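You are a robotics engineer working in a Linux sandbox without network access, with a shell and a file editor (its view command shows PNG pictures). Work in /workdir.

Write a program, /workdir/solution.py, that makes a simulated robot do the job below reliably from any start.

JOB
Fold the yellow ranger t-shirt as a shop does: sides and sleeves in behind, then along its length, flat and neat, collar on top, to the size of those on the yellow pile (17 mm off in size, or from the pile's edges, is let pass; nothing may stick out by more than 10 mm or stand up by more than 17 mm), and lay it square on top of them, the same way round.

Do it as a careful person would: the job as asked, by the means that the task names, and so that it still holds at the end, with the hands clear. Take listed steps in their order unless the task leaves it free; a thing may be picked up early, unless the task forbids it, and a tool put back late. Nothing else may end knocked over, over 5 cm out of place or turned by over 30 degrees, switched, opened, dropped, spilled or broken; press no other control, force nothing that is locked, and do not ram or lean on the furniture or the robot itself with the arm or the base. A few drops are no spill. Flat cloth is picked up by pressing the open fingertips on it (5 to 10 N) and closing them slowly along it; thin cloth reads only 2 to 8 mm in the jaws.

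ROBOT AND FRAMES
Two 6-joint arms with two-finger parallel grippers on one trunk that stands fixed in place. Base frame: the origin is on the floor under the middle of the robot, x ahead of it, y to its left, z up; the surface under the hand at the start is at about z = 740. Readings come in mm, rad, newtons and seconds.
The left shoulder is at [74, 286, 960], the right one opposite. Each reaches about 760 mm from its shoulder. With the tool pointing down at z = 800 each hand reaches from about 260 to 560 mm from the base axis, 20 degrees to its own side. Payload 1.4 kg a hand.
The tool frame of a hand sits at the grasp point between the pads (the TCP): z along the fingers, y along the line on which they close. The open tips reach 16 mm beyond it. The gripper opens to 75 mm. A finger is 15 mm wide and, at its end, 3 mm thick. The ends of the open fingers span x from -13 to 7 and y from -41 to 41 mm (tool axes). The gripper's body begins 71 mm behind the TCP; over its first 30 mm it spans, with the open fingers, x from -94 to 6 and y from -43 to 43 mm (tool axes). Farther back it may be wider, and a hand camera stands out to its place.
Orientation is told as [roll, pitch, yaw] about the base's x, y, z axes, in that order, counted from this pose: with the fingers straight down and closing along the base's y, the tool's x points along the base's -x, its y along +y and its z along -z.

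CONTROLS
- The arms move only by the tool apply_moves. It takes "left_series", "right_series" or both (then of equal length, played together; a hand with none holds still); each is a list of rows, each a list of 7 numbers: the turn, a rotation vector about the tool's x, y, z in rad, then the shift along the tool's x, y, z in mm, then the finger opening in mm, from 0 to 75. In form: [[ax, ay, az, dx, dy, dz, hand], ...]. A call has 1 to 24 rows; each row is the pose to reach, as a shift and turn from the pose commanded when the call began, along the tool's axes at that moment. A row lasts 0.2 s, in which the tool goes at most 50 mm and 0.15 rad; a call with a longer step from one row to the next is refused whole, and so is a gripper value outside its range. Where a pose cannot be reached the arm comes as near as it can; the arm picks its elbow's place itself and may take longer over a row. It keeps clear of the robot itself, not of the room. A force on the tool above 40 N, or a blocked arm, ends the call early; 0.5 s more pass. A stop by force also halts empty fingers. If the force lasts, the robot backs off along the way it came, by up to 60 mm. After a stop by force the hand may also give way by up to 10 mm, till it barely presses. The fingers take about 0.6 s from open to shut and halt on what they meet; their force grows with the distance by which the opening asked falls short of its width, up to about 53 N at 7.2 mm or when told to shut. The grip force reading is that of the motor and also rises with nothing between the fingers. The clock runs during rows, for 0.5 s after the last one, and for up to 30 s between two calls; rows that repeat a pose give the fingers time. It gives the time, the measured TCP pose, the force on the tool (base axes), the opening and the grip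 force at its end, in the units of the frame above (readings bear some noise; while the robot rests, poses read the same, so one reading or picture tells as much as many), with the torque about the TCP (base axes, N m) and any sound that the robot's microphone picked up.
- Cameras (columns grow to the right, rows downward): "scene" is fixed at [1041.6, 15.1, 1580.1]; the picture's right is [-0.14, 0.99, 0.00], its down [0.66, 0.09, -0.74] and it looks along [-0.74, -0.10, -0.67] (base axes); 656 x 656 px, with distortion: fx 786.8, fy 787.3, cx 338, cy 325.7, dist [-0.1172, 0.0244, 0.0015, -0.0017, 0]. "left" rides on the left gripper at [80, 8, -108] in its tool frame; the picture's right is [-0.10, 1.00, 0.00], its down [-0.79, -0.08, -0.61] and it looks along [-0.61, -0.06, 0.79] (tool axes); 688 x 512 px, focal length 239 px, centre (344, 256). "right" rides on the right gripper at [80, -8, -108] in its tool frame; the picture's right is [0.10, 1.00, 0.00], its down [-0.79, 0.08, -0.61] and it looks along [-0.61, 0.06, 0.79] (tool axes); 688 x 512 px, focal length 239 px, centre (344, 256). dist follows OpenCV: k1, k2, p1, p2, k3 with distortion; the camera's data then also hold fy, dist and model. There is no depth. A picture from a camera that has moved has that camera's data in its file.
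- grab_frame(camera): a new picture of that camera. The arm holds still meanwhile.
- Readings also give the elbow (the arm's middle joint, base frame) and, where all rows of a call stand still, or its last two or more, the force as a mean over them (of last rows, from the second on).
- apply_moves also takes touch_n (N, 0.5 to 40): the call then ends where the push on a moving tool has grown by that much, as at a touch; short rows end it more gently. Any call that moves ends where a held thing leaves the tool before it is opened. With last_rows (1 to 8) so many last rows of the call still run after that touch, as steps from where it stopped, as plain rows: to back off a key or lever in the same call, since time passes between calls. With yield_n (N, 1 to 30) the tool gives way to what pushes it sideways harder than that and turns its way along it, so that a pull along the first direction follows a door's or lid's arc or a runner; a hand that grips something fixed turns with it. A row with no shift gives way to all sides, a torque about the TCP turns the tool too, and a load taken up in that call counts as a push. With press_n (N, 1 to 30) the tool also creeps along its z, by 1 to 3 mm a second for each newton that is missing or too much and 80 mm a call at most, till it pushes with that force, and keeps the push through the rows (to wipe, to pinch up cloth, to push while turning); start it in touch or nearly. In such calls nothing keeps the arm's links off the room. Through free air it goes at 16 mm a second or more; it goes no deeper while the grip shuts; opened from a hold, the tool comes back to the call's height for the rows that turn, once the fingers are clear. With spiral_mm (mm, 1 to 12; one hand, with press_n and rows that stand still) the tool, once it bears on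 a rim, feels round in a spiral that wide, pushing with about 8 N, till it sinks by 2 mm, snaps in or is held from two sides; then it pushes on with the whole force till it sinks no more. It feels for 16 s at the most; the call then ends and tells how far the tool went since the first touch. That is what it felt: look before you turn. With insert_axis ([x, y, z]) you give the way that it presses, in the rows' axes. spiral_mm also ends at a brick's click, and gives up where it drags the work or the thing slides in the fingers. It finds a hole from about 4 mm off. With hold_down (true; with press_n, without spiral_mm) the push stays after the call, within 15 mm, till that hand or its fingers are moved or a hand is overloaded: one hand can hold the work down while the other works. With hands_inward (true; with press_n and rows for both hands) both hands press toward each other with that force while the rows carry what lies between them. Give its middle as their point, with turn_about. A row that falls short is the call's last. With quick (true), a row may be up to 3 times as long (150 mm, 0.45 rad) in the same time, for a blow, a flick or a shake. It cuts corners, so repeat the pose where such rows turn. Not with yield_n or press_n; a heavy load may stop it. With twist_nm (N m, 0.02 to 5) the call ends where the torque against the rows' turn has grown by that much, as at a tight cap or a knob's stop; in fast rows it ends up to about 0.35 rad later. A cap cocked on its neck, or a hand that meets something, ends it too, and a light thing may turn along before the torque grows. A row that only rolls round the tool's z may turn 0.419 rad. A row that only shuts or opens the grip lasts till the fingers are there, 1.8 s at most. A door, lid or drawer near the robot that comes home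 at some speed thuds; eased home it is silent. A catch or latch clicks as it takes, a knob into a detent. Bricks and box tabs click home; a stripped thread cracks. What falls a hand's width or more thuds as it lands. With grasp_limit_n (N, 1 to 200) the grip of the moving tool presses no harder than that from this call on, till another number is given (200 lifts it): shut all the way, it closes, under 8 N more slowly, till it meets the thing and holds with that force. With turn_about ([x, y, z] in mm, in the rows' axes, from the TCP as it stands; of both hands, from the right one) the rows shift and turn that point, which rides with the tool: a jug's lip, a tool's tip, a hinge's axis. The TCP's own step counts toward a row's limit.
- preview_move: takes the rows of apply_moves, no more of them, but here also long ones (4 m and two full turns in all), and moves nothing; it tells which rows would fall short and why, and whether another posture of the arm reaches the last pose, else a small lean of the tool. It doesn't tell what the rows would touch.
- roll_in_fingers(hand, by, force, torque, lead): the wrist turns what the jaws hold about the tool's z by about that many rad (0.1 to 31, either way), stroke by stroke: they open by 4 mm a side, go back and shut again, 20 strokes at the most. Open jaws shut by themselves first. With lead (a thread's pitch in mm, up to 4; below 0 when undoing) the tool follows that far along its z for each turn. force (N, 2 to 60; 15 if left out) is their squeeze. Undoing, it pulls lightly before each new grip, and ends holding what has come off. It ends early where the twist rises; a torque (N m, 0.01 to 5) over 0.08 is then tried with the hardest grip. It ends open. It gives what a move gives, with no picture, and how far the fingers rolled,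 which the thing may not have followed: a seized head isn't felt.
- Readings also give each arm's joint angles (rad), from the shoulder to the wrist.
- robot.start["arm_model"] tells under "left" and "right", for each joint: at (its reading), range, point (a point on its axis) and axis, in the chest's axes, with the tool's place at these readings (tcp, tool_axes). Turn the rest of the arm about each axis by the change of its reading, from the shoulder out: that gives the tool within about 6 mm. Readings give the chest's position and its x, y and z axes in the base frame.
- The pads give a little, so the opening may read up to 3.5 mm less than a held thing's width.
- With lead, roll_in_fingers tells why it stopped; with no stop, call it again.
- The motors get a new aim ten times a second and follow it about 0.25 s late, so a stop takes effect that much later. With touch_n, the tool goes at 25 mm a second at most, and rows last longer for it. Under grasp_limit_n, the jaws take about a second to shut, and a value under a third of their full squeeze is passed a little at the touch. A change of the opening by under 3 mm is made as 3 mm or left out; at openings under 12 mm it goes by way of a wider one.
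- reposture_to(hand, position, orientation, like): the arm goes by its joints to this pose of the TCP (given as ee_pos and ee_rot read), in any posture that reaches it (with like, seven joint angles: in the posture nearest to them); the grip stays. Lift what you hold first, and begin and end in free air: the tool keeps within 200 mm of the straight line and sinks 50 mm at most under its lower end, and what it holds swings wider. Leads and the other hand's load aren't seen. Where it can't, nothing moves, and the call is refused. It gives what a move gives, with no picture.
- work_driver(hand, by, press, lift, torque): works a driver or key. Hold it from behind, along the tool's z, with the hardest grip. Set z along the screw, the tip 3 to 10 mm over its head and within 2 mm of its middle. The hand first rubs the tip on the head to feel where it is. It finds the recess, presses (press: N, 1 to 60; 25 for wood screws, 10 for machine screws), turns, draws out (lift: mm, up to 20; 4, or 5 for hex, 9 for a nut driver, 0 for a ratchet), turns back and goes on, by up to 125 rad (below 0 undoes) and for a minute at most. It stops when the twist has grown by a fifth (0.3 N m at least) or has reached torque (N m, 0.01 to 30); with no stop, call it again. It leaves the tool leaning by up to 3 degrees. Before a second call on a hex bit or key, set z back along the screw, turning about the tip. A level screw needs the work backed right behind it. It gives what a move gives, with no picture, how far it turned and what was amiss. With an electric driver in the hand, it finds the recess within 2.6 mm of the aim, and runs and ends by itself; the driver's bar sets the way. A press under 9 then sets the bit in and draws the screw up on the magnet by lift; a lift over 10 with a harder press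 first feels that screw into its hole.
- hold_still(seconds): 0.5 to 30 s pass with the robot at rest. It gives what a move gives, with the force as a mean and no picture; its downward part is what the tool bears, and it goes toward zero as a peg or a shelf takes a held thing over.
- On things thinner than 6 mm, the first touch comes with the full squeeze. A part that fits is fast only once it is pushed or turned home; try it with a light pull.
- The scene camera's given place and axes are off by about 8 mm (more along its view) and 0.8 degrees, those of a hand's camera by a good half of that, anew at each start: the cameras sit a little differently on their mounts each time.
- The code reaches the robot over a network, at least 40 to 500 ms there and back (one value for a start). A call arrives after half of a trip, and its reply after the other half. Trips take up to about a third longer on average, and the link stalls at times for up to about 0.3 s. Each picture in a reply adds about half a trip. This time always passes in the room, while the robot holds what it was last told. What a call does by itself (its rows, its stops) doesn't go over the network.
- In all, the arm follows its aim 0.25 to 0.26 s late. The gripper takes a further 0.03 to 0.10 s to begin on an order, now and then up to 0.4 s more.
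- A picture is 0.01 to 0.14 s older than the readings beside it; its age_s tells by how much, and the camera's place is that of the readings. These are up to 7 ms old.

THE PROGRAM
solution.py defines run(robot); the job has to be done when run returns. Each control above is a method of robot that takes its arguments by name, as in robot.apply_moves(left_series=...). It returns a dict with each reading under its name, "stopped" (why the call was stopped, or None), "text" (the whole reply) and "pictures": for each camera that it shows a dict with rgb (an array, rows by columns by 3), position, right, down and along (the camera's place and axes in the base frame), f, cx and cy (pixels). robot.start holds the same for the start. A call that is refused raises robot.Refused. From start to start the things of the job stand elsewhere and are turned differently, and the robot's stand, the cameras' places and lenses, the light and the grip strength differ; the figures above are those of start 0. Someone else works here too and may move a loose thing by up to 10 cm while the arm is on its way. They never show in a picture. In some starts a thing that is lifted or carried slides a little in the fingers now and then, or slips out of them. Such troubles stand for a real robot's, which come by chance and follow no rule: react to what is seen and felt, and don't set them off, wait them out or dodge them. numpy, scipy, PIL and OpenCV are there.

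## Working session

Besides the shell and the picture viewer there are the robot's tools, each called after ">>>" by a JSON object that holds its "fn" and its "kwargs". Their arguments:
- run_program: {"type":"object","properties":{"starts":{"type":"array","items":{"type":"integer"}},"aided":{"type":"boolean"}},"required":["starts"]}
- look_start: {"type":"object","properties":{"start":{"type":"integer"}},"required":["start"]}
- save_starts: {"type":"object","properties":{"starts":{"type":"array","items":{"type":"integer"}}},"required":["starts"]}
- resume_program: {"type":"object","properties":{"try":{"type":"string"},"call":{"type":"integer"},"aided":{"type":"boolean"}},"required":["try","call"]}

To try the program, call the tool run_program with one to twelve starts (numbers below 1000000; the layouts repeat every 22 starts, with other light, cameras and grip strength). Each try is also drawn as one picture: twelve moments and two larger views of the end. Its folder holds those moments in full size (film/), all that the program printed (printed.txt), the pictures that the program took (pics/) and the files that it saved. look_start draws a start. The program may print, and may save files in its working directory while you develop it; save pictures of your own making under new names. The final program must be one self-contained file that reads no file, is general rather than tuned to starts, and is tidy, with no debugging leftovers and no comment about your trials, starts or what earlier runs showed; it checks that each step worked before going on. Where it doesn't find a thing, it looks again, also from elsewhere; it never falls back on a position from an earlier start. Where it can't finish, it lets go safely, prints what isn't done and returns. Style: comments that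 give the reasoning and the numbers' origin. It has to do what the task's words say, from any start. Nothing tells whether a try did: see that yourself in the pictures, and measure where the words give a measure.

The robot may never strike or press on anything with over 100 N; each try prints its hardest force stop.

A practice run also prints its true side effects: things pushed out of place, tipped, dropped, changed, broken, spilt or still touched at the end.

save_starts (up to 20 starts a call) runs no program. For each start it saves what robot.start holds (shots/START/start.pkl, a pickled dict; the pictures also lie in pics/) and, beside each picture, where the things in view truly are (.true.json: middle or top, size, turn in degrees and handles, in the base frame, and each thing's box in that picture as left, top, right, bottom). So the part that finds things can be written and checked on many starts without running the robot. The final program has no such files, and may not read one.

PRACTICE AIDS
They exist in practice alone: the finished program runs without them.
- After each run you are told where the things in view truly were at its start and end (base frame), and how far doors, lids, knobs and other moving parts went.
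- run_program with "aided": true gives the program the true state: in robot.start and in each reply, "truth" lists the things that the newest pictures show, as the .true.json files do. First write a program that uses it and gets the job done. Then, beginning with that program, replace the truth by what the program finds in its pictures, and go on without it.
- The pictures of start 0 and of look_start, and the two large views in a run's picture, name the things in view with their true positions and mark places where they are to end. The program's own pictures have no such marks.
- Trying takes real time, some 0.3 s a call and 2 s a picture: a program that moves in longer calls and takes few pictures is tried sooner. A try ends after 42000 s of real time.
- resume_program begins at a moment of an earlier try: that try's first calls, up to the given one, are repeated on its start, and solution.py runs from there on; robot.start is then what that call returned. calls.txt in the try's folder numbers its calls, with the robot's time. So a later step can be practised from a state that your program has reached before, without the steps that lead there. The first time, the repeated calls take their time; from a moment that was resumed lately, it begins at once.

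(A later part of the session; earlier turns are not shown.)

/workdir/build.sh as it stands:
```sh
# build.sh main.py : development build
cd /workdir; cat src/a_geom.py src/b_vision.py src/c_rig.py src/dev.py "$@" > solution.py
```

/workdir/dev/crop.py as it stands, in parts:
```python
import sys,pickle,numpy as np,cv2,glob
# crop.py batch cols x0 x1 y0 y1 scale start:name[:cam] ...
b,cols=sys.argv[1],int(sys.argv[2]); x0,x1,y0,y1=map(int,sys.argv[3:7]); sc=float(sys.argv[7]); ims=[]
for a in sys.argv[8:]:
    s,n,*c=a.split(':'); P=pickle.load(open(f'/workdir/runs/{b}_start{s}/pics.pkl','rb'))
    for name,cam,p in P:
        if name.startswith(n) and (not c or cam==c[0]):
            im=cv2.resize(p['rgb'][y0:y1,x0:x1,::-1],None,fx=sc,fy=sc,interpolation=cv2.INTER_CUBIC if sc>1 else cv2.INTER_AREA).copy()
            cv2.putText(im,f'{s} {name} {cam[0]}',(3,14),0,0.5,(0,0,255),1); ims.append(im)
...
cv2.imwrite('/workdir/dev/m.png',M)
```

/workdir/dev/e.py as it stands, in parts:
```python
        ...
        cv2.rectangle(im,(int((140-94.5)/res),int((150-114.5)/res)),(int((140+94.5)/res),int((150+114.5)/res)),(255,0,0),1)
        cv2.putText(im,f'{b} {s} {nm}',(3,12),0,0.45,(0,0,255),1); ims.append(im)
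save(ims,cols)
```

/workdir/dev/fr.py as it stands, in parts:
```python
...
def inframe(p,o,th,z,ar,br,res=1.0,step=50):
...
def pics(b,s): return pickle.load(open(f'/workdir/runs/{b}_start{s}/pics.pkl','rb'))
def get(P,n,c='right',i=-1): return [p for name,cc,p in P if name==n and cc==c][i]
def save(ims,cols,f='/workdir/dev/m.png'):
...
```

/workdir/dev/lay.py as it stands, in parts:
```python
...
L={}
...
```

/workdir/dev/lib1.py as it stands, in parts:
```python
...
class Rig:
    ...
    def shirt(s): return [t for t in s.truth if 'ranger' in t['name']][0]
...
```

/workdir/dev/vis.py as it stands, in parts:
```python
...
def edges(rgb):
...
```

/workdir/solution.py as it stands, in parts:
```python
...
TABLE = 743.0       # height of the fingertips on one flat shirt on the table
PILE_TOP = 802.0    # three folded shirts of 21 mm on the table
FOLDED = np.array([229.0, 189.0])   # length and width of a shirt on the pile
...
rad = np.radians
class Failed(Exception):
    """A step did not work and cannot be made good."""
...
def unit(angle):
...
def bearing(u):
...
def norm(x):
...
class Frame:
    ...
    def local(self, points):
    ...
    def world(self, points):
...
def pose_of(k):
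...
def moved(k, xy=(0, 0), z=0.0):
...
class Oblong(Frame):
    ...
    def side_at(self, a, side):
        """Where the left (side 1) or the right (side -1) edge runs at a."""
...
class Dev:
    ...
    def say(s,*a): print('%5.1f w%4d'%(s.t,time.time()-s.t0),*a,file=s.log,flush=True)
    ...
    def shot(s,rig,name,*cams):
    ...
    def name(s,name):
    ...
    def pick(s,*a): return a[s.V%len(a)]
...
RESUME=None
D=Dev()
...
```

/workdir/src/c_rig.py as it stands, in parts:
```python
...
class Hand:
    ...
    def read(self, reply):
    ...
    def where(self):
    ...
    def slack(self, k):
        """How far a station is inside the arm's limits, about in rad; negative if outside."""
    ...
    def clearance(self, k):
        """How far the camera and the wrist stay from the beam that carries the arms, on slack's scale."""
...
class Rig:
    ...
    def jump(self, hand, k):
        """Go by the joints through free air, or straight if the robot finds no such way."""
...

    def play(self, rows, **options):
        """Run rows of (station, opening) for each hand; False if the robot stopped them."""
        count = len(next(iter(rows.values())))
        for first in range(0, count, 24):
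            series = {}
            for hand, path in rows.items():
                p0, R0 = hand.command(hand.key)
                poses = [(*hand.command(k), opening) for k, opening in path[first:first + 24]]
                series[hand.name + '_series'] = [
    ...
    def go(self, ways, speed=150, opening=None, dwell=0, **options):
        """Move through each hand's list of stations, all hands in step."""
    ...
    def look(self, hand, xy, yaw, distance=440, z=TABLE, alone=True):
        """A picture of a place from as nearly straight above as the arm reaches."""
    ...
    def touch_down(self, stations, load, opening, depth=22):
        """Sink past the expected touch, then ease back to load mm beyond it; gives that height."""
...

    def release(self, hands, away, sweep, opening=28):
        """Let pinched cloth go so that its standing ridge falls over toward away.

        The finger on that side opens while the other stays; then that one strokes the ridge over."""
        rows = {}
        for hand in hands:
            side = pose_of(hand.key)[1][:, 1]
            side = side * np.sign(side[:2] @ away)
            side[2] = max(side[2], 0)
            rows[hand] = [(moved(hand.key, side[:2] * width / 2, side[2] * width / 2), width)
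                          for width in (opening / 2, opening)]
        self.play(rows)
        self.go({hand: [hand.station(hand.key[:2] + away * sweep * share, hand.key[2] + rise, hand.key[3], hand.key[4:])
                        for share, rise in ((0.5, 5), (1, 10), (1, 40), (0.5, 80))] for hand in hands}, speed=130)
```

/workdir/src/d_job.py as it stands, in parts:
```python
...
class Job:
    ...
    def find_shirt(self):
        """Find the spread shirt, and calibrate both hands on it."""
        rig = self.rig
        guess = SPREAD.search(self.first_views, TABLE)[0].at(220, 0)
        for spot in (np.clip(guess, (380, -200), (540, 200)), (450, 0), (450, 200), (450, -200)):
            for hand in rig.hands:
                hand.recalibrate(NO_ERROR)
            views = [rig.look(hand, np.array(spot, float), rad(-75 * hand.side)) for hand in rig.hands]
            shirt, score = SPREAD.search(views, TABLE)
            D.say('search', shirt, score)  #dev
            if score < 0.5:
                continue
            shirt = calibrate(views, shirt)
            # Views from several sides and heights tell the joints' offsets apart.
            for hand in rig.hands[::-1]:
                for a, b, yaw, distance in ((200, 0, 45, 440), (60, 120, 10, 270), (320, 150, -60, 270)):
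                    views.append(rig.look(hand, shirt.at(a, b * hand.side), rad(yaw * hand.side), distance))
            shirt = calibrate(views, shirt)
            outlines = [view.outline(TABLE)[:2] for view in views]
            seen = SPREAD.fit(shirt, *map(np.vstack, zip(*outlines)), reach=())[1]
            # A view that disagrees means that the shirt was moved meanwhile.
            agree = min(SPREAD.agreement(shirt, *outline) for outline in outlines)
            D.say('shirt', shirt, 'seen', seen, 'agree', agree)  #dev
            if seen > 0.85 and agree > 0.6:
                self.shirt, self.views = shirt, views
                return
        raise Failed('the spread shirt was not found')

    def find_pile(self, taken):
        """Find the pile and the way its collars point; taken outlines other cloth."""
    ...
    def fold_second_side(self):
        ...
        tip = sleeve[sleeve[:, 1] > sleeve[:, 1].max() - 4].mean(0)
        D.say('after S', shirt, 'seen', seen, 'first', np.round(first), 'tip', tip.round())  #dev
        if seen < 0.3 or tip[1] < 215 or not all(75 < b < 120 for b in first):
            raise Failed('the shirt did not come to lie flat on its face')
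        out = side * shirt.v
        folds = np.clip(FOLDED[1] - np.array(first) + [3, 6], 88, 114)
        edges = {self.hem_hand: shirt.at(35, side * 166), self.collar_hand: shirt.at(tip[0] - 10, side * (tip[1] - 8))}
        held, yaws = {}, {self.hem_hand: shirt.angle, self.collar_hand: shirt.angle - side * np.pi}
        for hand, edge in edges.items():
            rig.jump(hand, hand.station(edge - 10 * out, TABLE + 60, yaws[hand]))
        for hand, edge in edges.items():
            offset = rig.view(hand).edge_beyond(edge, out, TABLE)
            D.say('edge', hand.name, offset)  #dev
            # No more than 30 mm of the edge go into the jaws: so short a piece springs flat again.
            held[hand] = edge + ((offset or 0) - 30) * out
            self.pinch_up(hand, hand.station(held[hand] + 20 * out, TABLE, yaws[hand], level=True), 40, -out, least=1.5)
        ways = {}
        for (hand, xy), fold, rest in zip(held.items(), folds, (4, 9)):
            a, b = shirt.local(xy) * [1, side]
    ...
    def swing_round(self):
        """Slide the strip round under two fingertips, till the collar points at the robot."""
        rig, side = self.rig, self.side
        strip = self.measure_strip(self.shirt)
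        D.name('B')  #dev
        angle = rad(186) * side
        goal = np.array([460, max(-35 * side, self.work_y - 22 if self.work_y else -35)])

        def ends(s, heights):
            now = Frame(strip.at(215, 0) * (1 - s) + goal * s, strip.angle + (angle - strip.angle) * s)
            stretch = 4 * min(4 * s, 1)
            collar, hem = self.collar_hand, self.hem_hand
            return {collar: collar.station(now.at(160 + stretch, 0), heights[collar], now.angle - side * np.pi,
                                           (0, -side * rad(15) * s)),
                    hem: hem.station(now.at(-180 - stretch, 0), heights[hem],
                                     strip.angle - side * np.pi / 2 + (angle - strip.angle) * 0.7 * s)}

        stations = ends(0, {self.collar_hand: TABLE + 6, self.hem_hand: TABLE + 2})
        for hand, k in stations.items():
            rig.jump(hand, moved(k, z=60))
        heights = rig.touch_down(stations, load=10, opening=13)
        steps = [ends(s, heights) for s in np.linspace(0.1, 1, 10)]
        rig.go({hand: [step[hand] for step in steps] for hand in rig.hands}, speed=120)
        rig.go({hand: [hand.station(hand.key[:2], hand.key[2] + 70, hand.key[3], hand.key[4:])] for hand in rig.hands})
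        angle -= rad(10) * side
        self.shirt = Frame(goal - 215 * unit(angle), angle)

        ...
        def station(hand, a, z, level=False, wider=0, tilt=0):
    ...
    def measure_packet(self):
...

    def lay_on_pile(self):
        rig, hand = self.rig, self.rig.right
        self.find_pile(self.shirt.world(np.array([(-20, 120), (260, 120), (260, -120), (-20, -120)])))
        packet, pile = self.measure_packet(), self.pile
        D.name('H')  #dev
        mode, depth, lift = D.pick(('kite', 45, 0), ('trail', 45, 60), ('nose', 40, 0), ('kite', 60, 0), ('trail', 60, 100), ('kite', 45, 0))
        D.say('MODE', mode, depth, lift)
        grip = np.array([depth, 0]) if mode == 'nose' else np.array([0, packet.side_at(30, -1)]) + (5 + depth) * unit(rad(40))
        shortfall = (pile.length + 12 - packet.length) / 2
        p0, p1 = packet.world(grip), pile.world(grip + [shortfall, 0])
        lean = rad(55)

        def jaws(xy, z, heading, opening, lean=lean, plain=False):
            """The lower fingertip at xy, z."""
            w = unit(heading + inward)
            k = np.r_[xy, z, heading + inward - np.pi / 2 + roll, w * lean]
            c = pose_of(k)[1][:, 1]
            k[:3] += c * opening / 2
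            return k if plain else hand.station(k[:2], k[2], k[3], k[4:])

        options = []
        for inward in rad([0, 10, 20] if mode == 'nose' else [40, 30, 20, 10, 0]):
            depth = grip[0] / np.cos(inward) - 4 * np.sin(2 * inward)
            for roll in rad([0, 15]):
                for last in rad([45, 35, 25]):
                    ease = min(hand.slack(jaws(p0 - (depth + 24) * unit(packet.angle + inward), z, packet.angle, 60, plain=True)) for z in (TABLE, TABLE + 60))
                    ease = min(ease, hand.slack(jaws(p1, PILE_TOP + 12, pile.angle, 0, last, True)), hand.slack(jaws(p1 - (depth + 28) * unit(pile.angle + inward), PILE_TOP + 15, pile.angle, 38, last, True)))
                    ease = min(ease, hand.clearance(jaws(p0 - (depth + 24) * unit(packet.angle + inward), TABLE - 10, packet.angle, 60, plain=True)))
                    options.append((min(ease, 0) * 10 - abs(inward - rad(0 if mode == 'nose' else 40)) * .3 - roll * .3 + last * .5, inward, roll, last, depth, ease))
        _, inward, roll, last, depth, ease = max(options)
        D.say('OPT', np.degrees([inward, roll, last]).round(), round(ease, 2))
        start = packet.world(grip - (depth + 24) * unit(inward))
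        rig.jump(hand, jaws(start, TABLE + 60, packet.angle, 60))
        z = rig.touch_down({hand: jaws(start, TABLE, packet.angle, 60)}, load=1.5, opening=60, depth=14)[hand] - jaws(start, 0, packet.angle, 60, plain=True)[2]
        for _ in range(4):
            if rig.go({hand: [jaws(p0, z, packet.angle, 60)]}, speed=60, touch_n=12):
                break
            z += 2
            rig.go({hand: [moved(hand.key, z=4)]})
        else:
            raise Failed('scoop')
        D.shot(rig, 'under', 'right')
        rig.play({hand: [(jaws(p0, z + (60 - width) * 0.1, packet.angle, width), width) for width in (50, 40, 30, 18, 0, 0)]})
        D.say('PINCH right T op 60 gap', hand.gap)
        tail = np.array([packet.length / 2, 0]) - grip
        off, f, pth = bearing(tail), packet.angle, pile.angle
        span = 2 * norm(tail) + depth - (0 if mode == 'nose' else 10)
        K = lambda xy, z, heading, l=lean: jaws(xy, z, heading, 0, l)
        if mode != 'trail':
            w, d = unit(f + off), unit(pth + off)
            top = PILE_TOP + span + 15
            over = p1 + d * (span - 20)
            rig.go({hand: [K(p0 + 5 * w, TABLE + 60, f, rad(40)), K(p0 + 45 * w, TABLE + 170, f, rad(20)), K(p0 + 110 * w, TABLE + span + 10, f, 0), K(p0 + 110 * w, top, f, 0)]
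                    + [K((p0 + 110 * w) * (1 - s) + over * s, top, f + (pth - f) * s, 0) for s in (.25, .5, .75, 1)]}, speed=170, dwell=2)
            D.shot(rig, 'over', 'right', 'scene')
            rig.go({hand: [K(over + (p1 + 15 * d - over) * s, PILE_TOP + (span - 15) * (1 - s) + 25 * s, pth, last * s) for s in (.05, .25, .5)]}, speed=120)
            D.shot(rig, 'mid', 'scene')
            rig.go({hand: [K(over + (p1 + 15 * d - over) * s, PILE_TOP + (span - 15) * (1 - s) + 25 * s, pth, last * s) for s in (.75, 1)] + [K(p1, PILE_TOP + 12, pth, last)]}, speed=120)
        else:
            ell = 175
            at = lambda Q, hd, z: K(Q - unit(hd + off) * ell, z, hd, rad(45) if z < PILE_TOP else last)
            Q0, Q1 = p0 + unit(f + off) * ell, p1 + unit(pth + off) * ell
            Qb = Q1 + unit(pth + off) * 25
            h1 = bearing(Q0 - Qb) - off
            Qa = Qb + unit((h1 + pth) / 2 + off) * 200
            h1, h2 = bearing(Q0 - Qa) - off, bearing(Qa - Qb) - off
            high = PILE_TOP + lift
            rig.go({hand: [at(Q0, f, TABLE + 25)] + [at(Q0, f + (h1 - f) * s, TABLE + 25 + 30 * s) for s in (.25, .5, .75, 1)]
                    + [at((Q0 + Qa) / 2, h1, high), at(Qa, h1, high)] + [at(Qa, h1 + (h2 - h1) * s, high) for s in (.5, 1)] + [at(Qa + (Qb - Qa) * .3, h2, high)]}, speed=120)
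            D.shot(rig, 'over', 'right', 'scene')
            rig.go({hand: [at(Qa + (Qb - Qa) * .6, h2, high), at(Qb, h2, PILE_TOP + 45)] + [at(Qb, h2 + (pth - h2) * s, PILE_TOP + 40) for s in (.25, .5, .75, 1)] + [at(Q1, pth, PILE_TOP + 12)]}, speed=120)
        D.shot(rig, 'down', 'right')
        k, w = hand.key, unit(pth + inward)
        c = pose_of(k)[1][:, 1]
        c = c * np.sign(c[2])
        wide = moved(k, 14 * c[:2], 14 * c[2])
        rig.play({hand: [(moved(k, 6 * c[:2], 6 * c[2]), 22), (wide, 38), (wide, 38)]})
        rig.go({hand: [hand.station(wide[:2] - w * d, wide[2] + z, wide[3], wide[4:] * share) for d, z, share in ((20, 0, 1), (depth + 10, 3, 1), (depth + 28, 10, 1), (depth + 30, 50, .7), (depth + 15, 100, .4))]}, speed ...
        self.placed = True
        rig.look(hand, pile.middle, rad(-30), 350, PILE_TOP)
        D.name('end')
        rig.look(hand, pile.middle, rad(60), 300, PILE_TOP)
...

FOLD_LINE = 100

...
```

```bash
cd /workdir; cp src/d_job.py dev/d_job_020.py; python3 - <<'E'
s=open('src/d_job.py').read()
i=s.index("    def lay_on_pile(self):"); j=s.index("FOLD_LINE = 100")
s=s[:i]+'''    def lay_on_pile(self):
        rig, hand = self.rig, self.rig.right
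        if not RESUME or 1: self.find_pile(self.shirt.world(np.array([(-20, 120), (260, 120), (260, -120), (-20, -120)])))
        packet, pile = self.measure_packet(), self.pile
        D.name('H')  #dev
        depth, lift, ell, straight, lean, load = TVAR or D.pick((45, 60, 180, 80, 65, 1.5),)
        D.say('MODE', depth, lift, ell, straight, lean, load)
        lean = rad(lean)
        grip = np.array([0, packet.side_at(30, -1)]) + (5 + depth) * unit(rad(40))
        p0 = packet.world(grip)
        p1 = pile.world(grip + [(pile.length - packet.length) / 2, 3])

        def jaws(xy, z, heading, opening, lean, plain=False):
            """The lower fingertip at xy, z."""
            k = np.r_[xy, z, heading + inward - np.pi / 2 + roll, unit(heading + inward) * lean]
            k[:3] += pose_of(k)[1][:, 1] * opening / 2
            return k if plain else hand.station(k[:2], k[2], k[3], k[4:])

        options = []
        for inward, roll, last in product(rad([40, 30, 20, 10, 0]), rad([0, 15]), rad([45, 35, 25])):
            depth = grip[0] / np.cos(inward) - 4 * np.sin(2 * inward)
            start, away = packet.world(grip - (depth + 24) * unit(inward)), p1 - (depth + 28) * unit(pile.angle + inward)
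            ks = [jaws(start, z, packet.angle, 60, lean, True) for z in (TABLE - 10, TABLE + 60)] + [
                jaws(p1, PILE_TOP + 12, pile.angle, 0, last, True), jaws(away, PILE_TOP + 15, pile.angle, 38, last, True)]
            ease = min(min(hand.slack(k), hand.clearance(k)) for k in ks)
            options.append((min(ease, 0) * 10 + (inward - roll) * .3 + last * .5, inward, roll, last, depth, ease))
        _, inward, roll, last, depth, ease = max(options)
        D.say('OPT', np.degrees([inward, roll, last]).round(), round(ease, 2))
        start = packet.world(grip - (depth + 24) * unit(inward))
        at = lambda xy, z, opening=60: jaws(xy, z, packet.angle, opening, lean)
        rig.jump(hand, at(start, TABLE + 60))
        z = rig.touch_down({hand: at(start, TABLE)}, load=load, opening=60, depth=14)[hand] - at(start, 0)[2]
        for _ in range(4):
            if rig.go({hand: [at(p0, z)]}, speed=60, touch_n=12):
                break
            z += 2
            rig.go({hand: [moved(hand.key, z=9), moved(hand.key, z=5)]})
        else:
            raise Failed('scoop')
        D.shot(rig, 'under', 'right')
        rig.play({hand: [(at(p0, z + (60 - width) * 0.1, width), width) for width in (50, 40, 30, 18, 0, 0)]})
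        D.say('PINCH right T op 60 gap', hand.gap)
        off = bearing(np.array([packet.length / 2, 0]) - grip)
        first, final = packet.angle + off, pile.angle + off
        Q0, Q1 = p0 + unit(first) * ell, p1 + unit(final) * ell
        Qb = Q1 + unit(final) * straight
        Qa = Qb + unit(final) * norm(Qb - Q0) * 0.3
        way = [(Q0, first + (bearing(Q0 - Qa) - first) * s) for s in (0, .25, .5, .75)]
        way += [((1 - s)**2 * Q0 + 2 * s * (1 - s) * Qa + s**2 * Qb, bearing((1 - s) * (Q0 - Qa) + s * (Qa - Qb))) for s in np.linspace(0, 1, 9)]
        way += [(Qb + (Q1 - Qb) * s, final) for s in (.33, .66, 1)]
        path = []
        for Q, heading in way:
            xy = Q - unit(heading) * ell
            gap = norm(np.maximum(abs(pile.local(xy) - [FOLDED[0] / 2, 0]) - FOLDED / 2, 0))
            z = min(max(PILE_TOP + lift - 0.7 * max(gap - 50, 0), TABLE + 40), PILE_TOP + 12 + 0.4 * norm(xy - p1))
            path.append(jaws(xy, z, heading - off, 0, last if gap < 30 else rad(45)))
        D.say('WAY', np.round(path)[:, :3].astype(int).tolist(), round(min(map(hand.slack, path)), 2))
        rig.go({hand: [jaws(p0, TABLE + 25, packet.angle, 0, rad(55))] + path[1:]}, speed=120)
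        D.shot(rig, 'down', 'right')
        k, w = hand.key, unit(pile.angle + inward)
        c = pose_of(k)[1][:, 1]
        c = c * np.sign(c[2])
        wide = moved(k, 14 * c[:2], 14 * c[2])
        rig.play({hand: [(moved(k, 6 * c[:2], 6 * c[2]), 22), (wide, 38), (wide, 38)]})
        rig.go({hand: [hand.station(wide[:2] - w * d, wide[2] + z, wide[3], wide[4:] * share) for d, z, share in ((20, 0, 1), (depth + 10, 3, 1), (depth + 28, 10, 1), (depth + 30, 50, .7), (depth + 15, 100, .4))]}, speed=120)
        self.placed = True
        rig.look(hand, pile.middle, rad(-30), 350, PILE_TOP)
        D.name('end')
        rig.look(hand, pile.middle, rad(60), 300, PILE_TOP)
        D.name('end2')


TVAR = None
'''+s[j:]
s=s.replace('''        for hand, edge in edges.items():
            rig.jump(hand, hand.station(edge - 10 * out, TABLE + 60, yaws[hand]))
''','''        rig.bring({hand: hand.station(edge - 10 * out, TABLE + 60, yaws[hand]) for hand, edge in edges.items()})
''').replace('''        for hand, k in stations.items():
            rig.jump(hand, moved(k, z=60))
''','''        rig.bring({hand: moved(k, z=60) for hand, k in stations.items()})
''').replace('''        for hand in rig.hands:
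            rig.jump(hand, station(hand, 425, TABLE + 60, wider=20))
''','''        rig.bring({hand: station(hand, 425, TABLE + 60, wider=20) for hand in rig.hands})
''')
open('src/d_job.py','w').write(s)
s=open('src/c_rig.py').read()
s=s.replace('''    def play(self''','''    def bring(self, stations):
        """Bring both hands to their stations after a look, the looking hand first, as it is in the other's way."""
        for hand in self.right, self.left:
            self.jump(hand, stations[hand])

    def play(self''',1)
open('src/c_rig.py','w').write(s)
E
cat > res.sh <<'E'
# res.sh run step V [python line]: build for resuming, and print the call number
cd /workdir; bash build.sh src/d_job.py; echo "RESUME=('$1','$2',$3); $4" >> solution.py
t=$(grep "STATE $2" runs/$1/log.txt | awk '{print $1}'); awk -v t=$t '$2+0<=t+0.05{n=$1; l=$0} END{print l}' runs/$1/calls.txt
E
bash build.sh src/d_job.py; python3 dev/fake.py $(seq 2200 2221) | cut -c1-330 | sed -E "s/'[0-9]+ MODE[^']*', //; s/\\\\n//"; grep -h WAY /tmp/dry_start{2213,2219,2215}/log.txt; bash res.sh 020_start3555 lay_on_pile 0
```

```text
-- 2200 t 165 ['136 OPT [10. 15. 45.] -0.23', '139  r -0.18 4 [334. -92. 755.] [-69.  65.   7.]', '140  r -0.18 4 [334. -92. 754.] [-69.  65.   7.]', '141  r -0.16 4 [344. -91. 754.] [-69.  65.   7.]', '143  r -0.17 4 [383. -94. 733.] [-69.  65.   7.]']
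-- 2201 t 161 ['136 OPT [10. 15. 45.] -0.22', '139  r -0.18 4 [334. -92. 755.] [-69.  65.   7.]', '140  r -0.19 4 [334. -92. 754.] [-69.  65.   7.]', '141  r -0.17 4 [344. -91. 754.] [-69.  65.   7.]', '143  r -0.18 4 [383. -95. 733.] [-69.  65.   7.]']
-- 2202 t 164 ['136 OPT [10. 15. 45.] -0.13', '138  r -0.05 4 [344. -39. 755.] [-61.  63.  16.]', '140  r -0.05 4 [344. -39. 754.] [-61.  63.  16.]']
-- 2203 t 162 ['41. l -0.06 4 [ 161.  215. 1108.] [-80.  32. -26.]', '137 OPT [20. 15. 45.] -0.07', '140  r -0.08 4 [344. -14. 755.] [-51.  59.  27.]', '142  r -0.09 4 [344. -14. 754.] [-51.  59.  27.]', '143  r -0.05 4 [354. -10. 754.] [-51.  59.  27.]']
-- 2204 t 161 ['136 OPT [10. 15. 45.] -0.22', '139  r -0.18 4 [334. -92. 755.] [-69.  65.   7.]', '140  r -0.19 4 [334. -92. 754.] [-69.  65.   7.]', '141  r -0.16 4 [344. -91. 754.] [-69.  65.   7.]', '143  r -0.17 4 [384. -94. 733.] [-69.  65.   7.]']
-- 2205 t 161 ['135 OPT [10. 15. 45.] -0.13', '138  r -0.05 4 [344. -39. 755.] [-61.  63.  16.]', '139  r -0.05 4 [344. -39. 754.] [-61.  63.  16.]']
-- 2206 t 165 ['137 OPT [10. 15. 45.] -0.13', '140  r -0.04 4 [343. -39. 755.] [-61.  63.  16.]', '141  r -0.05 4 [343. -39. 754.] [-61.  63.  16.]']
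-- 2207 t 164 ['136 OPT [10. 15. 45.] -0.22', '139  r -0.18 4 [334. -92. 755.] [-69.  65.   7.]', '140  r -0.19 4 [334. -92. 754.] [-69.  65.   7.]', '141  r -0.17 4 [344. -91. 754.] [-69.  65.   7.]', '143  r -0.18 4 [384. -95. 733.] [-69.  65.   7.]']
-- 2208 t 161 ['136 OPT [10. 15. 45.] -0.23', '138  r -0.19 4 [333. -92. 755.] [-69.  65.   7.]', '140  r -0.19 4 [333. -92. 754.] [-69.  65.   7.]', '141  r -0.17 4 [343. -91. 754.] [-69.  65.   7.]', '143  r -0.18 4 [383. -95. 733.] [-69.  65.   7.]']
-- 2209 t 165 ['137 OPT [10. 15. 45.] -0.13', '140  r -0.05 4 [343. -39. 755.] [-61.  63.  16.]', '141  r -0.06 4 [343. -39. 754.] [-61.  63.  16.]']
-- 2210 t 165 ['137 OPT [10. 15. 45.] -0.13', '140  r -0.04 4 [344. -39. 755.] [-61.  63.  16.]', '142  r -0.05 4 [344. -39. 754.] [-61.  63.  16.]']
-- 2211 t 162 ['136 OPT [20. 15. 45.] -0.16', '139  r -0.14 4 [334. -46. 755.] [-59.  62.  18.]', '140  r -0.15 4 [334. -46. 754.] [-59.  62.  18.]', '141  r -0.11 4 [344. -43. 754.] [-59.  62.  18.]', '143  r -0.07 4 [384. -39. 733.] [-59.  62.  18.]']
-- 2212 t 164 ['137 OPT [10. 15. 45.] -0.13', '140  r -0.04 4 [343. -39. 755.] [-61.  63.  16.]', '142  r -0.05 4 [343. -39. 754.] [-61.  63.  16.]']
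-- 2213 t 162 ['136 OPT [10. 15. 45.] -0.23', '139  r -0.19 4 [333. -92. 755.] [-69.  65.   7.]', '140  r -0.2 4 [333. -92. 754.] [-69.  65.   7.]', '141  r -0.18 4 [344. -91. 754.] [-69.  65.   7.]', '143  r -0.18 4 [383. -95. 733.] [-69.  65.   7.]']
-- 2214 t 161 ['136 OPT [30. 15. 45.] -0.08', '138  r -0.09 4 [334.  -7. 755.] [-49.  58.  28.]', '140  r -0.1 4 [334.  -7. 754.] [-49.  58.  28.]', '141  r -0.06 4 [343.  -2. 754.] [-49.  58.  28.]']
-- 2215 t 163 ['136 OPT [10. 15. 45.] -0.23', '139  r -0.18 4 [333. -92. 755.] [-69.  65.   7.]', '140  r -0.19 4 [333. -92. 754.] [-69.  65.   7.]', '141  r -0.17 4 [344. -91. 754.] [-69.  65.   7.]', '143  r -0.18 4 [383. -94. 734.] [-69.  65.   7.]']
-- 2216 t 162 ['135 OPT [10. 15. 45.] -0.22', '138  r -0.18 4 [333. -92. 755.] [-69.  65.   7.]', '139  r -0.19 4 [333. -92. 754.] [-69.  65.   7.]', '140  r -0.17 4 [344. -91. 754.] [-69.  65.   7.]', '142  r -0.18 4 [383. -95. 733.] [-69.  65.   7.]']
-- 2217 t 161 ['136 OPT [10. 15. 45.] -0.23', '138  r -0.19 4 [333. -92. 755.] [-69.  65.   7.]', '140  r -0.19 4 [333. -92. 754.] [-69.  65.   7.]', '141  r -0.17 4 [343. -91. 754.] [-69.  65.   7.]', '143  r -0.18 4 [383. -95. 733.] [-69.  65.   7.]']
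-- 2218 t 160 ['136 OPT [10. 15. 45.] -0.22', '138  r -0.18 4 [334. -92. 755.] [-69.  65.   7.]', '140  r -0.19 4 [334. -92. 754.] [-69.  65.   7.]', '141  r -0.17 4 [344. -91. 754.] [-69.  65.   7.]', '143  r -0.18 4 [384. -95. 733.] [-69.  65.   7.]']
-- 2219 t 168 ['40. r -0.1 s [ 696. -165.  782.] [-5. 36. -3.]', '137 OPT [10. 15. 45.] -0.13', '140  r -0.05 4 [344. -39. 755.] [-61.  63.  16.]', '142  r -0.05 4 [344. -39. 754.] [-61.  63.  16.]']
-- 2220 t 165 ['136 OPT [10. 15. 45.] -0.22', '139  r -0.19 4 [334. -92. 755.] [-69.  65.   7.]', '140  r -0.19 4 [334. -92. 754.] [-69.  65.   7.]', '141  r -0.17 4 [344. -91. 754.] [-69.  65.   7.]', '143  r -0.18 4 [383. -95. 733.] [-69.  65.   7.]']
-- 2221 t 163 ['137 OPT [10. 15. 45.] -0.13', '140  r -0.06 4 [343. -41. 755.] [-61.  63.  16.]', '141  r -0.06 4 [343. -41. 754.] [-61.  63.  16.]']
145.5 w   3 WAY [[383, -95, 783], [428, -136, 790], [484, -160, 806], [545, -163, 808], [604, -146, 791], [622, -204, 823], [631, -258, 843], [631, -306, 848], [621, -348, 855], [596, -383, 862], [555, -407, 862], [497, -410, 862], [434, -387, 846], [414, -405, 835], [394, -422, 825], [374, -439, 814]] 0.0
147.0 w   3 WAY [[394, -35, 783], [442, -68, 783], [498, -84, 783], [557, -82, 783], [611, -60, 783], [675, -186, 783], [722, -297, 783], [749, -394, 806], [754, -476, 818], [729, -542, 817], [660, -580, 844], [557, -554, 862], [483, -484, 846], [457, -488, 835], [431, -493, 825], [405, -497, 814]] -0.03
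145.7 w   2 WAY [[383, -94, 783], [413, -124, 783], [449, -147, 783], [489, -160, 783], [531, -164, 783], [527, -249, 783], [520, -327, 783], [509, -397, 827], [493, -460, 862], [473, -515, 862], [448, -561, 862], [416, -597, 862], [377, -622, 846], [364, -645, 835], [352, -668, 825], [338, -692, 814]] 0.01
108 153.8 s apply_moves
```

```bash
cd /workdir; python3 - <<'E'
s=open('src/d_job.py').read()
i=s.index("        z = rig.touch_down({hand: at(start, TABLE)}"); j=s.index("        D.shot(rig, 'under', 'right')")
s=s[:i]+'''        z = rig.touch_down({hand: at(start, TABLE)}, load=0, opening=60, depth=12)[hand] - at(start, 0)[2]
        rig.skim(hand, at(start, z + load), at(p0, z + load))
'''+s[j:]
s=s.replace("(45, 60, 180, 80, 65, 1.5)","(45, 60, 180, 80, 55, 2.5)")
open('src/d_job.py','w').write(s)
s=open('src/c_rig.py').read()
s=s.replace('''    def release(self''','''    def skim(self, hand, start, end):
        """Slide a leaning fingertip forward just over the table, on which it would dig in.

        The joints' friction lets the hand wander by 5 mm, so its height is put right step by step."""
        share, rise = 0, 6
        for _ in range(14):
            k = start + share * (end - start)
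            free = self.go({hand: [moved(k, z=rise)]}, speed=60, **(dict(touch_n=12) if share else {}))
            miss = k[2] - hand.where()[2]
            if not free:
                start, end, rise = moved(start, z=0.5), moved(end, z=0.5), max(rise + 2, 6)
                self.go({hand: [moved(hand.key, z=8)]})
            elif share == 1:
                return
            elif share or miss < 1:
                share, rise = min(1, share + 0.2), rise + 0.8 * min(miss, 2) - 2 * (share == 0)
            else:
                rise += 2
        raise Failed('the finger did not get under the shirt')

    def release(self''',1)
open('src/c_rig.py','w').write(s)
E
bash build.sh src/d_job.py; python3 dev/fake.py $(seq 2200 2221) | cut -c1-230 | sed -E "s/'[0-9]+ MODE[^']*', //; s/\\\\n//"; bash res.sh 020_start3555 lay_on_pile 0
```

```text
-- 2200 t 170 ['136 OPT [40.  0. 45.] 0.01']
-- 2201 t 166 ['136 OPT [40. 15. 25.] -0.0']
-- 2202 t 168 ['136 OPT [40.  0. 45.] 0.1']
-- 2203 t 167 ['41. l -0.06 4 [ 161.  215. 1108.] [-80.  32. -26.]', '137 OPT [40.  0. 45.] 0.13']
-- 2204 t 166 ['136 OPT [40.  0. 45.] 0.01']
-- 2205 t 166 ['135 OPT [20.  0. 45.] 0.06']
-- 2206 t 170 ['137 OPT [40.  0. 45.] 0.1']
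-- 2207 t 169 ['136 OPT [40.  0. 45.] 0.01']
-- 2208 t 166 ['136 OPT [40.  0. 45.] 0.01']
-- 2209 t 170 ['137 OPT [40.  0. 45.] 0.13']
-- 2210 t 170 ['137 OPT [40.  0. 45.] 0.12']
-- 2211 t 167 ['136 OPT [40.  0. 45.] 0.06']
-- 2212 t 169 ['137 OPT [40.  0. 45.] 0.13']
-- 2213 t 167 ['136 OPT [40.  0. 45.] 0.01']
-- 2214 t 166 ['136 OPT [40.  0. 45.] 0.06']
-- 2215 t 167 ['136 OPT [10. 15. 25.] -0.07']
-- 2216 t 167 ['135 OPT [40.  0. 45.] 0.01']
-- 2217 t 166 ['136 OPT [40.  0. 35.] 0.01']
-- 2218 t 165 ['136 OPT [40.  0. 45.] 0.01']
-- 2219 t 173 ['40. r -0.1 s [ 696. -165.  782.] [-5. 36. -3.]', '137 OPT [40.  0. 45.] 0.13', '157  r -0.33 s [ 754. -473.  817.] [13. 50. 29.]']
-- 2220 t 170 ['136 OPT [40.  0. 45.] 0.01', '156  r -0.15 s [ 709. -491.  833.] [10. 51. 27.]']
-- 2221 t 168 ['137 OPT [40.  0. 45.] 0.1']
108 153.8 s apply_moves
```

>>> {"fn": "resume_program", "kwargs": {"try": "020_start3555", "call": 108, "aided": true}}

```text
start 3555: the program ran to its end; ended at 193 s after 28 calls; force stops 0; side effects: none; picture: runs/021_start3555/film.png
truly, at the start (base frame, mm): yellow ranger t-shirt middle [496.0, 13.0, 742.0], its own corners (two of the hem, then the upper outer ends) [[237.0, 132.0, 742.0], [301.0, -195.0, 742.0], [657.0, -213.0, 743.0], [560.0, 283.0, 743.0]], the middle of its top edge [695.0, 52.0, 742.0], 100% lying open; folded yellow t-shirt middle [450.0, -385.0, 792.0], turned -91.0 degrees; folded yellow t-shirt middle [461.0, -387.0, 771.0], turned -90.0 degrees; folded yellow t-shirt middle [454.0, -383.0, 750.0], turned -93.0 degrees
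truly, at the end (base frame, mm): yellow ranger t-shirt middle [451.0, -389.0, 814.0], its own corners (two of the hem, then the upper outer ends) [[577.0, -365.0, 810.0], [546.0, -430.0, 811.0], [454.0, -364.0, 808.0], [461.0, -439.0, 817.0]], the middle of its top edge [550.0, -396.0, 808.0], 29% lying open; folded yellow t-shirt middle [450.0, -385.0, 792.0], turned -91.0 degrees; folded yellow t-shirt middle [461.0, -387.0, 771.0], turned -90.0 degrees; folded yellow t-shirt middle [454.0, -383.0, 750.0], turned -93.0 degrees
```

```bash
cd /workdir; ls -t runs | head -2
```

```text
021_start3555
020_start3438
```

```bash
cd /workdir; cat > dev/lg.sh <<'E'
# lg.sh run pattern n : compact log lines from the pattern on
grep -A$3 -m1 "$2" /workdir/runs/$1/log.txt | sed -E 's/^ *([0-9.]+) w *[0-9]+ /\1 /; s/run\/[a-z_]*//; s/[a-z_]*\/([a-z_]*) \|/\1/; s/ \((right|left) hand\): the force.*//; s/ cor .*//' | cut -c1-${4:-170}
E
bash dev/lg.sh 021_start3555 OPT 24; head -1 runs/021_start3555/log.txt | cut -c1-20;  tail -1 runs/021_start3555/log.txt | cut -c1-20; python3 dev/hm.py 021:3555; cp dev/m.png dev/m1.png; python3 dev/e.py 2 1 end 021:3555; python3 - <<'E'
import cv2,numpy as np
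a=cv2.imread('/workdir/dev/m1.png')[:,:520]; b=cv2.imread('/workdir/dev/m.png')[10:290,:280]; cv2.imwrite('/workdir/dev/m.png',cv2.resize(np.hstack([b,a]),None,fx=1.3,fy=1.3))
E
```

```text
160.3 OPT [40.  0. 45.] 0.2
162.8 jump r 380,-166,823 e 1,-1,-4 F 4,1,-2 g 75.0  
164.0 touch_down r 381,-164,780 e 2,1,2 F 0,0,-1 g 60.1  
165.4 touch_down r 377,-165,765 e -2,1,9 F -6,-7,12 g 59.8  
166.3 touch_down r 376,-165,766 e -3,0,1 F -1,-1,-3 g 59.8  
167.3 skim r 378,-165,773 e -1,1,0 F 1,0,-4 g 60.1  
168.7 skim r 385,-155,769 e -4,1,2 F -2,-1,2 g 60.1  
170.0 skim r 398,-146,770 e -1,0,4 F -1,-2,3 g 60.1  
171.3 skim r 409,-136,768 e -1,0,4 F -3,-1,3 g 60.1  
172.6 skim r 418,-127,768 e -2,0,4 F -2,-1,2 g 60.1  
173.9 skim r 428,-117,768 e -2,0,4 F -2,-2,1 g 60.1  
173.9 TRUE under top 780.0 c [470,-56,752] own [[577,-8,755],[565,-88,750],[459,-36,745],[497,-104,755]] neck [574,-46,748]
176.2  | r 423,-127,753 e 5,2,7 F 2,1,4 g 7.8  
176.2 PINCH right T op 60 gap 7.8
176.2 WAY [[418, -129, 783], [459, -155, 800], [505, -168, 810], [553, -170, 810], [600, -158, 799], [611, -212, 832], [616, -262, 857], [614, -306, 862], [602, -346, 862
181.8  | r 532,-401,857 e 2,2,-5 F 12,-8,-1 g 7.3  
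184.1  | r 386,-450,819 e 5,2,5 F -2,6,2 g 7.3  
184.1 TRUE down top 846.0 c [451,-389,814] own [[576,-366,810],[546,-430,811],[454,-364,808],[461,-439,816]] neck [550,-396,808]
185.8  | r 387,-445,821 e -1,1,-3 F -2,1,-2 g 37.8  
188.1  | r 340,-482,917 e -1,3,-7 F 0,0,-3 g 37.8  
189.4 jump r 421,-389,1021 e 0,1,0 F -9,3,-7 g 37.8  
190.8  | r 422,-389,1022 e 0,2,0 F 1,1,0 g 75.0  
190.8 TRUE end top 838.0 c [451,-389,814] own [[577,-365,810],[546,-430,811],[454,-364,808],[461,-439,817]] neck [550,-396,808]
192.5 jump r 448,-329,972 e 0,1,6 F 4,0,2 g 75.0  
192.5 TRUE end2 top 838.0 c [451,-389,814] own [[577,-365,810],[546,-430,811],[454,-364,808],[461,-439,817]] neck [550,-396,808]
  0.0 w 844 STATE la
192.5 w1068 TRUE end
021:3555 0.8 2.0 [20.  29.  38.  48.5] 87.0
```

View /workdir/dev/m.png

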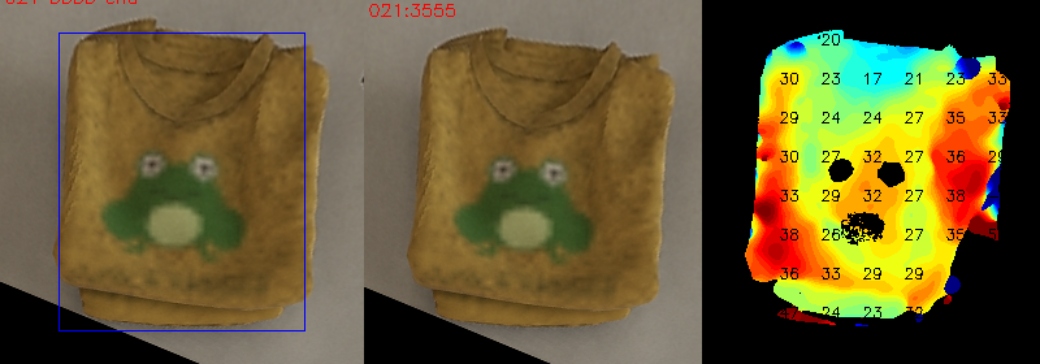

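```bash
cd /workdir; cat > dev/r.py <<'E'
import sys,re; sys.path.insert(0,'/workdir/dev')
from fr import *
# r.py cols res a0 a1 name batch:start... : view in the measured strip frame
cols,res,a0,a1,name=int(sys.argv[1]),float(sys.argv[2]),float(sys.argv[3]),float(sys.argv[4]),sys.argv[5]; ims=[]
for a in sys.argv[6:]:
    b,s=a.split(':'); P=pics(b,s); T=open(f'/workdir/runs/{b}_start{s}/log.txt').read(); S=re.findall(r' strip \((-?\d+),(-?\d+) (\S+)\)',T)
    for nm in name.split(','):
        x,y,t=map(float,S[0 if nm in 'SB' else -1]); im=inframe(get(P,nm),(x,y),np.radians(t),748,(a0,a1),(-125,125),res,50)
        cv2.putText(im,f'{s} {nm}',(3,12),0,0.45,(0,0,255),1); ims.append(im)
save(ims,cols)
E
python3 dev/r.py 6 1 200 470 R $(for s in 3316 3343 3354 3380 3395 3429 3438 3456 3488 3502 3555; do echo 020:$s; done); cp dev/m.png dev/m1.png; python3 dev/crop.py 020 4 130 560 0 400 0.85 3343:heldH 3354:heldH 3395:heldH 3438:heldH 3343:halfH 3354:halfH 3395:halfH 3438:halfH
```

```text
(no output)
```

View /workdir/dev/m1.png

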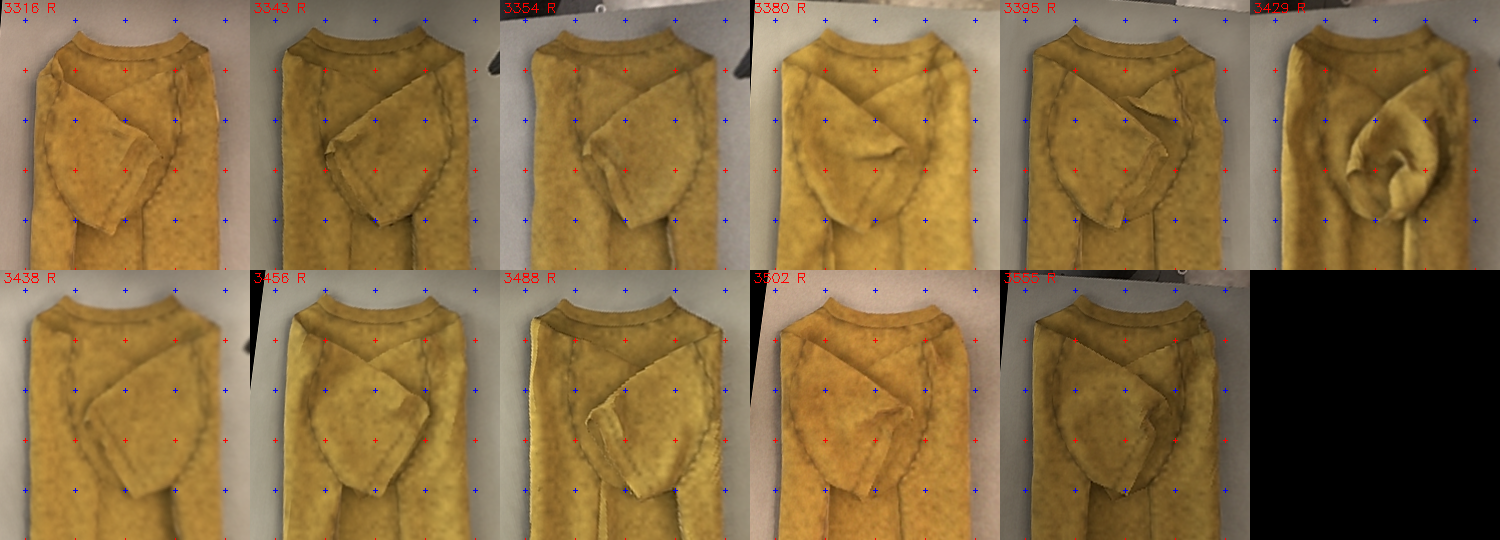

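View /workdir/dev/m.png

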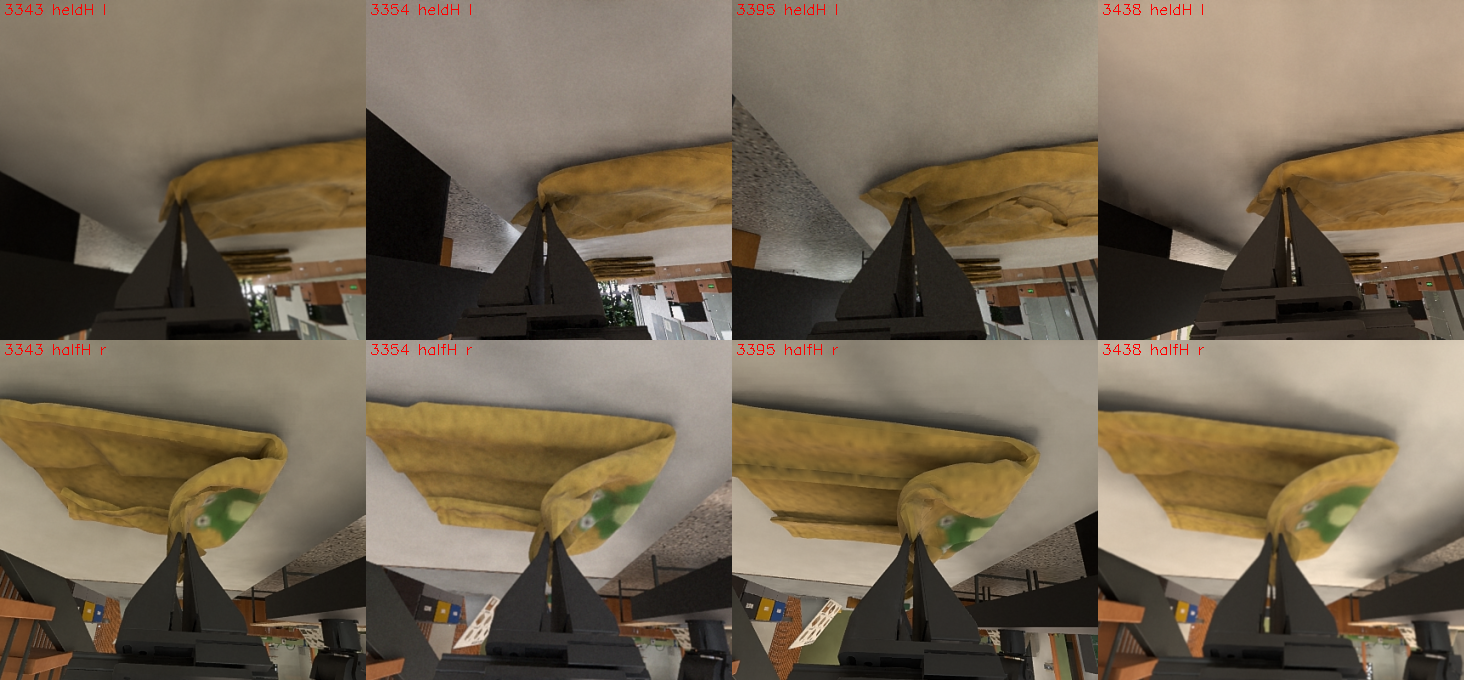

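```bash
cd /workdir; for s in 3316 3343 3354 3380 3395 3429 3438 3456 3488 3502 3528 3555; do echo -n "$s "; grep -h "TRUE [SBRH] \| edge " runs/020_start$s/log.txt | sed -E 's/^ *[0-9.]+ w *[0-9]+ //; s/TRUE //; s/ c \[.*//; s/edge (.)[a-z]* (-?[0-9]+)\.[0-9]*/\1\2/' | tr '\n' ';'; echo; done; bash dev/lg.sh 020_start3438 HVAR 42 120 | grep -v TRUE; python3 dev/st.py 020 4 1.9 150 800 -330 330 745 S:r 3316 3343 3354 3429
```

```text
3316 S top 771.0;r-0;l6;B top 771.0;R top 771.0;l-6;r-6;H top 784.0;
3343 S top 765.0;l-1;r10;B top 770.0;R top 766.0;l-6;r-2;H top 785.0;
3354 S top 762.0;l4;r8;B top 767.0;R top 767.0;l-2;r-0;H top 781.0;
3380 S top 760.0;r2;l7;B top 766.0;R top 767.0;l-15;r-9;H top 777.0;
3395 S top 777.0;r1;l12;B top 774.0;R top 766.0;l-8;r-0;H top 780.0;
3429 S top 768.0;l2;r5;B top 777.0;R top 776.0;l3;r1;H top 778.0;
3438 S top 762.0;l1;r6;B top 769.0;R top 768.0;l-5;r-5;H top 780.0;
3456 S top 766.0;r-1;l11;B top 768.0;R top 769.0;l-1;r3;H top 776.0;
3488 S top 762.0;l-6;r9;B top 770.0;R top 768.0;l-9;r-2;H top 777.0;
3502 S top 766.0;r-1;l10;B top 765.0;R top 765.0;l-7;r-10;H top 782.0;
3528 S top 764.0;r2;l9;B top 776.0;R top 774.0;l-10;r0;
3555 S top 762.0;r2;l10;B top 768.0;R top 766.0;l-12;r-2;H top 777.0;
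134.1 HVAR 28 20 150 50 90 18 25 20
136.3 jump l 265,152,801 e 1,2,-2 F 5,0,0 g 12.7  
138.4 jump r 251,-38,800 e 2,0,-3 F 2,2,0 g 74.5  
138.4 edge left -5.1419458485852525
138.4 edge right -5.801776183453832
140.8 pinch l 271,129,777 e 1,-1,3 F -1,2,4 g 39.7  
141.8 settle l 272,128,759 e 1,-2,3 F 0,0,2 g 39.7  
143.3 pinch l 272,128,749 e 2,-3,3 F -1,0,3 g 39.7  
144.8 pinch l 274,129,744 e 5,-2,-1 F -3,-1,6 g 39.7  
146.8 pinch l 293,125,744 e 3,-4,-1 F -6,2,9 g 0.0  
148.2 pinch l 286,122,767 e -2,7,-15 F 4,-1,-3 g 0.0  
148.2 PINCH left op 40 gap 0.0
149.8 pinch_up l 286,121,768 e -2,1,-3 F 1,1,-1 g 40.1  
150.9 pinch l 272,129,772 e 2,-1,-2 F 4,-1,-2 g 42.9  
151.9 settle l 272,129,759 e 2,-1,3 F -1,0,4 g 42.9  
153.5 pinch l 271,129,748 e 2,-1,2 F 1,0,4 g 42.9  
154.9 pinch l 274,129,744 e 6,-1,-2 F -3,0,10 g 42.9  
157.0 pinch l 293,123,744 e 3,-5,-2 F -5,0,10 g 3.2  
158.2 pinch l 288,121,762 e -1,8,-20 F -1,1,-2 g 3.0  
158.2 PINCH left op 43 gap 3.0
159.5 pinch r 257,-24,773 e -2,-5,-1 F -4,-5,2 g 39.5  
160.5 settle r 262,-18,759 e 2,1,3 F 1,0,4 g 39.5  
162.1 pinch r 262,-17,750 e 4,2,4 F 0,-1,3 g 39.5  
163.5 pinch r 266,-14,747 e 8,5,2 F 0,-1,6 g 39.5  
166.1 pinch r 284,-9,747 e 5,12,2 F -4,-2,9 g 4.0  
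167.3 pinch r 277,-15,760 e -2,-9,-22 F 0,-1,-4 g 4.0  
167.3 PINCH right op 40 gap 4.0
171.9  | l 418,122,835 e -2,1,2 F 2,0,-1 g 3.0 | r 409,-32,836 e 0,1,3 F -3,-1,0 g 4.0  
171.9 drawn [-38.24683687323851, -32.92291926912653]
175.4  | l 560,112,765 e -4,1,4 F -3,0,3 g 3.0 | r 549,-43,766 e -2,1,5 F -12,-3,1 g 4.0  
176.9 release l 570,110,754 e -8,1,-7 F 2,-1,1 g 30.2 | r 571,-42,769 e 5,2,8 F -14,-2,2 g 29.8  
178.7 release l 591,109,836 e 2,0,-6 F 0,1,-3 g 30.2 | r 578,-46,838 e 2,-1,-3 F -3,0,-1 g 29.8  
178.7 STATE lay_on_pile
180.4 jump l 303,429,1003 e 3,-1,-7 F 1,2,-1 g 30.2  
182.0 jump r 363,-403,1041 e 5,1,5 F 3,0,3 g 29.8  
183.9 find_pile r 361,-403,1037 e 3,1,1 F 0,0,0 g 75.0  
183.9 pile search (376,-444 -30.0) 0.7461450099945068 [ 355.11442786 -433.05472637]
183.9 pile (276,-405 -22.7) 213 x 179 [84.  4.]
```

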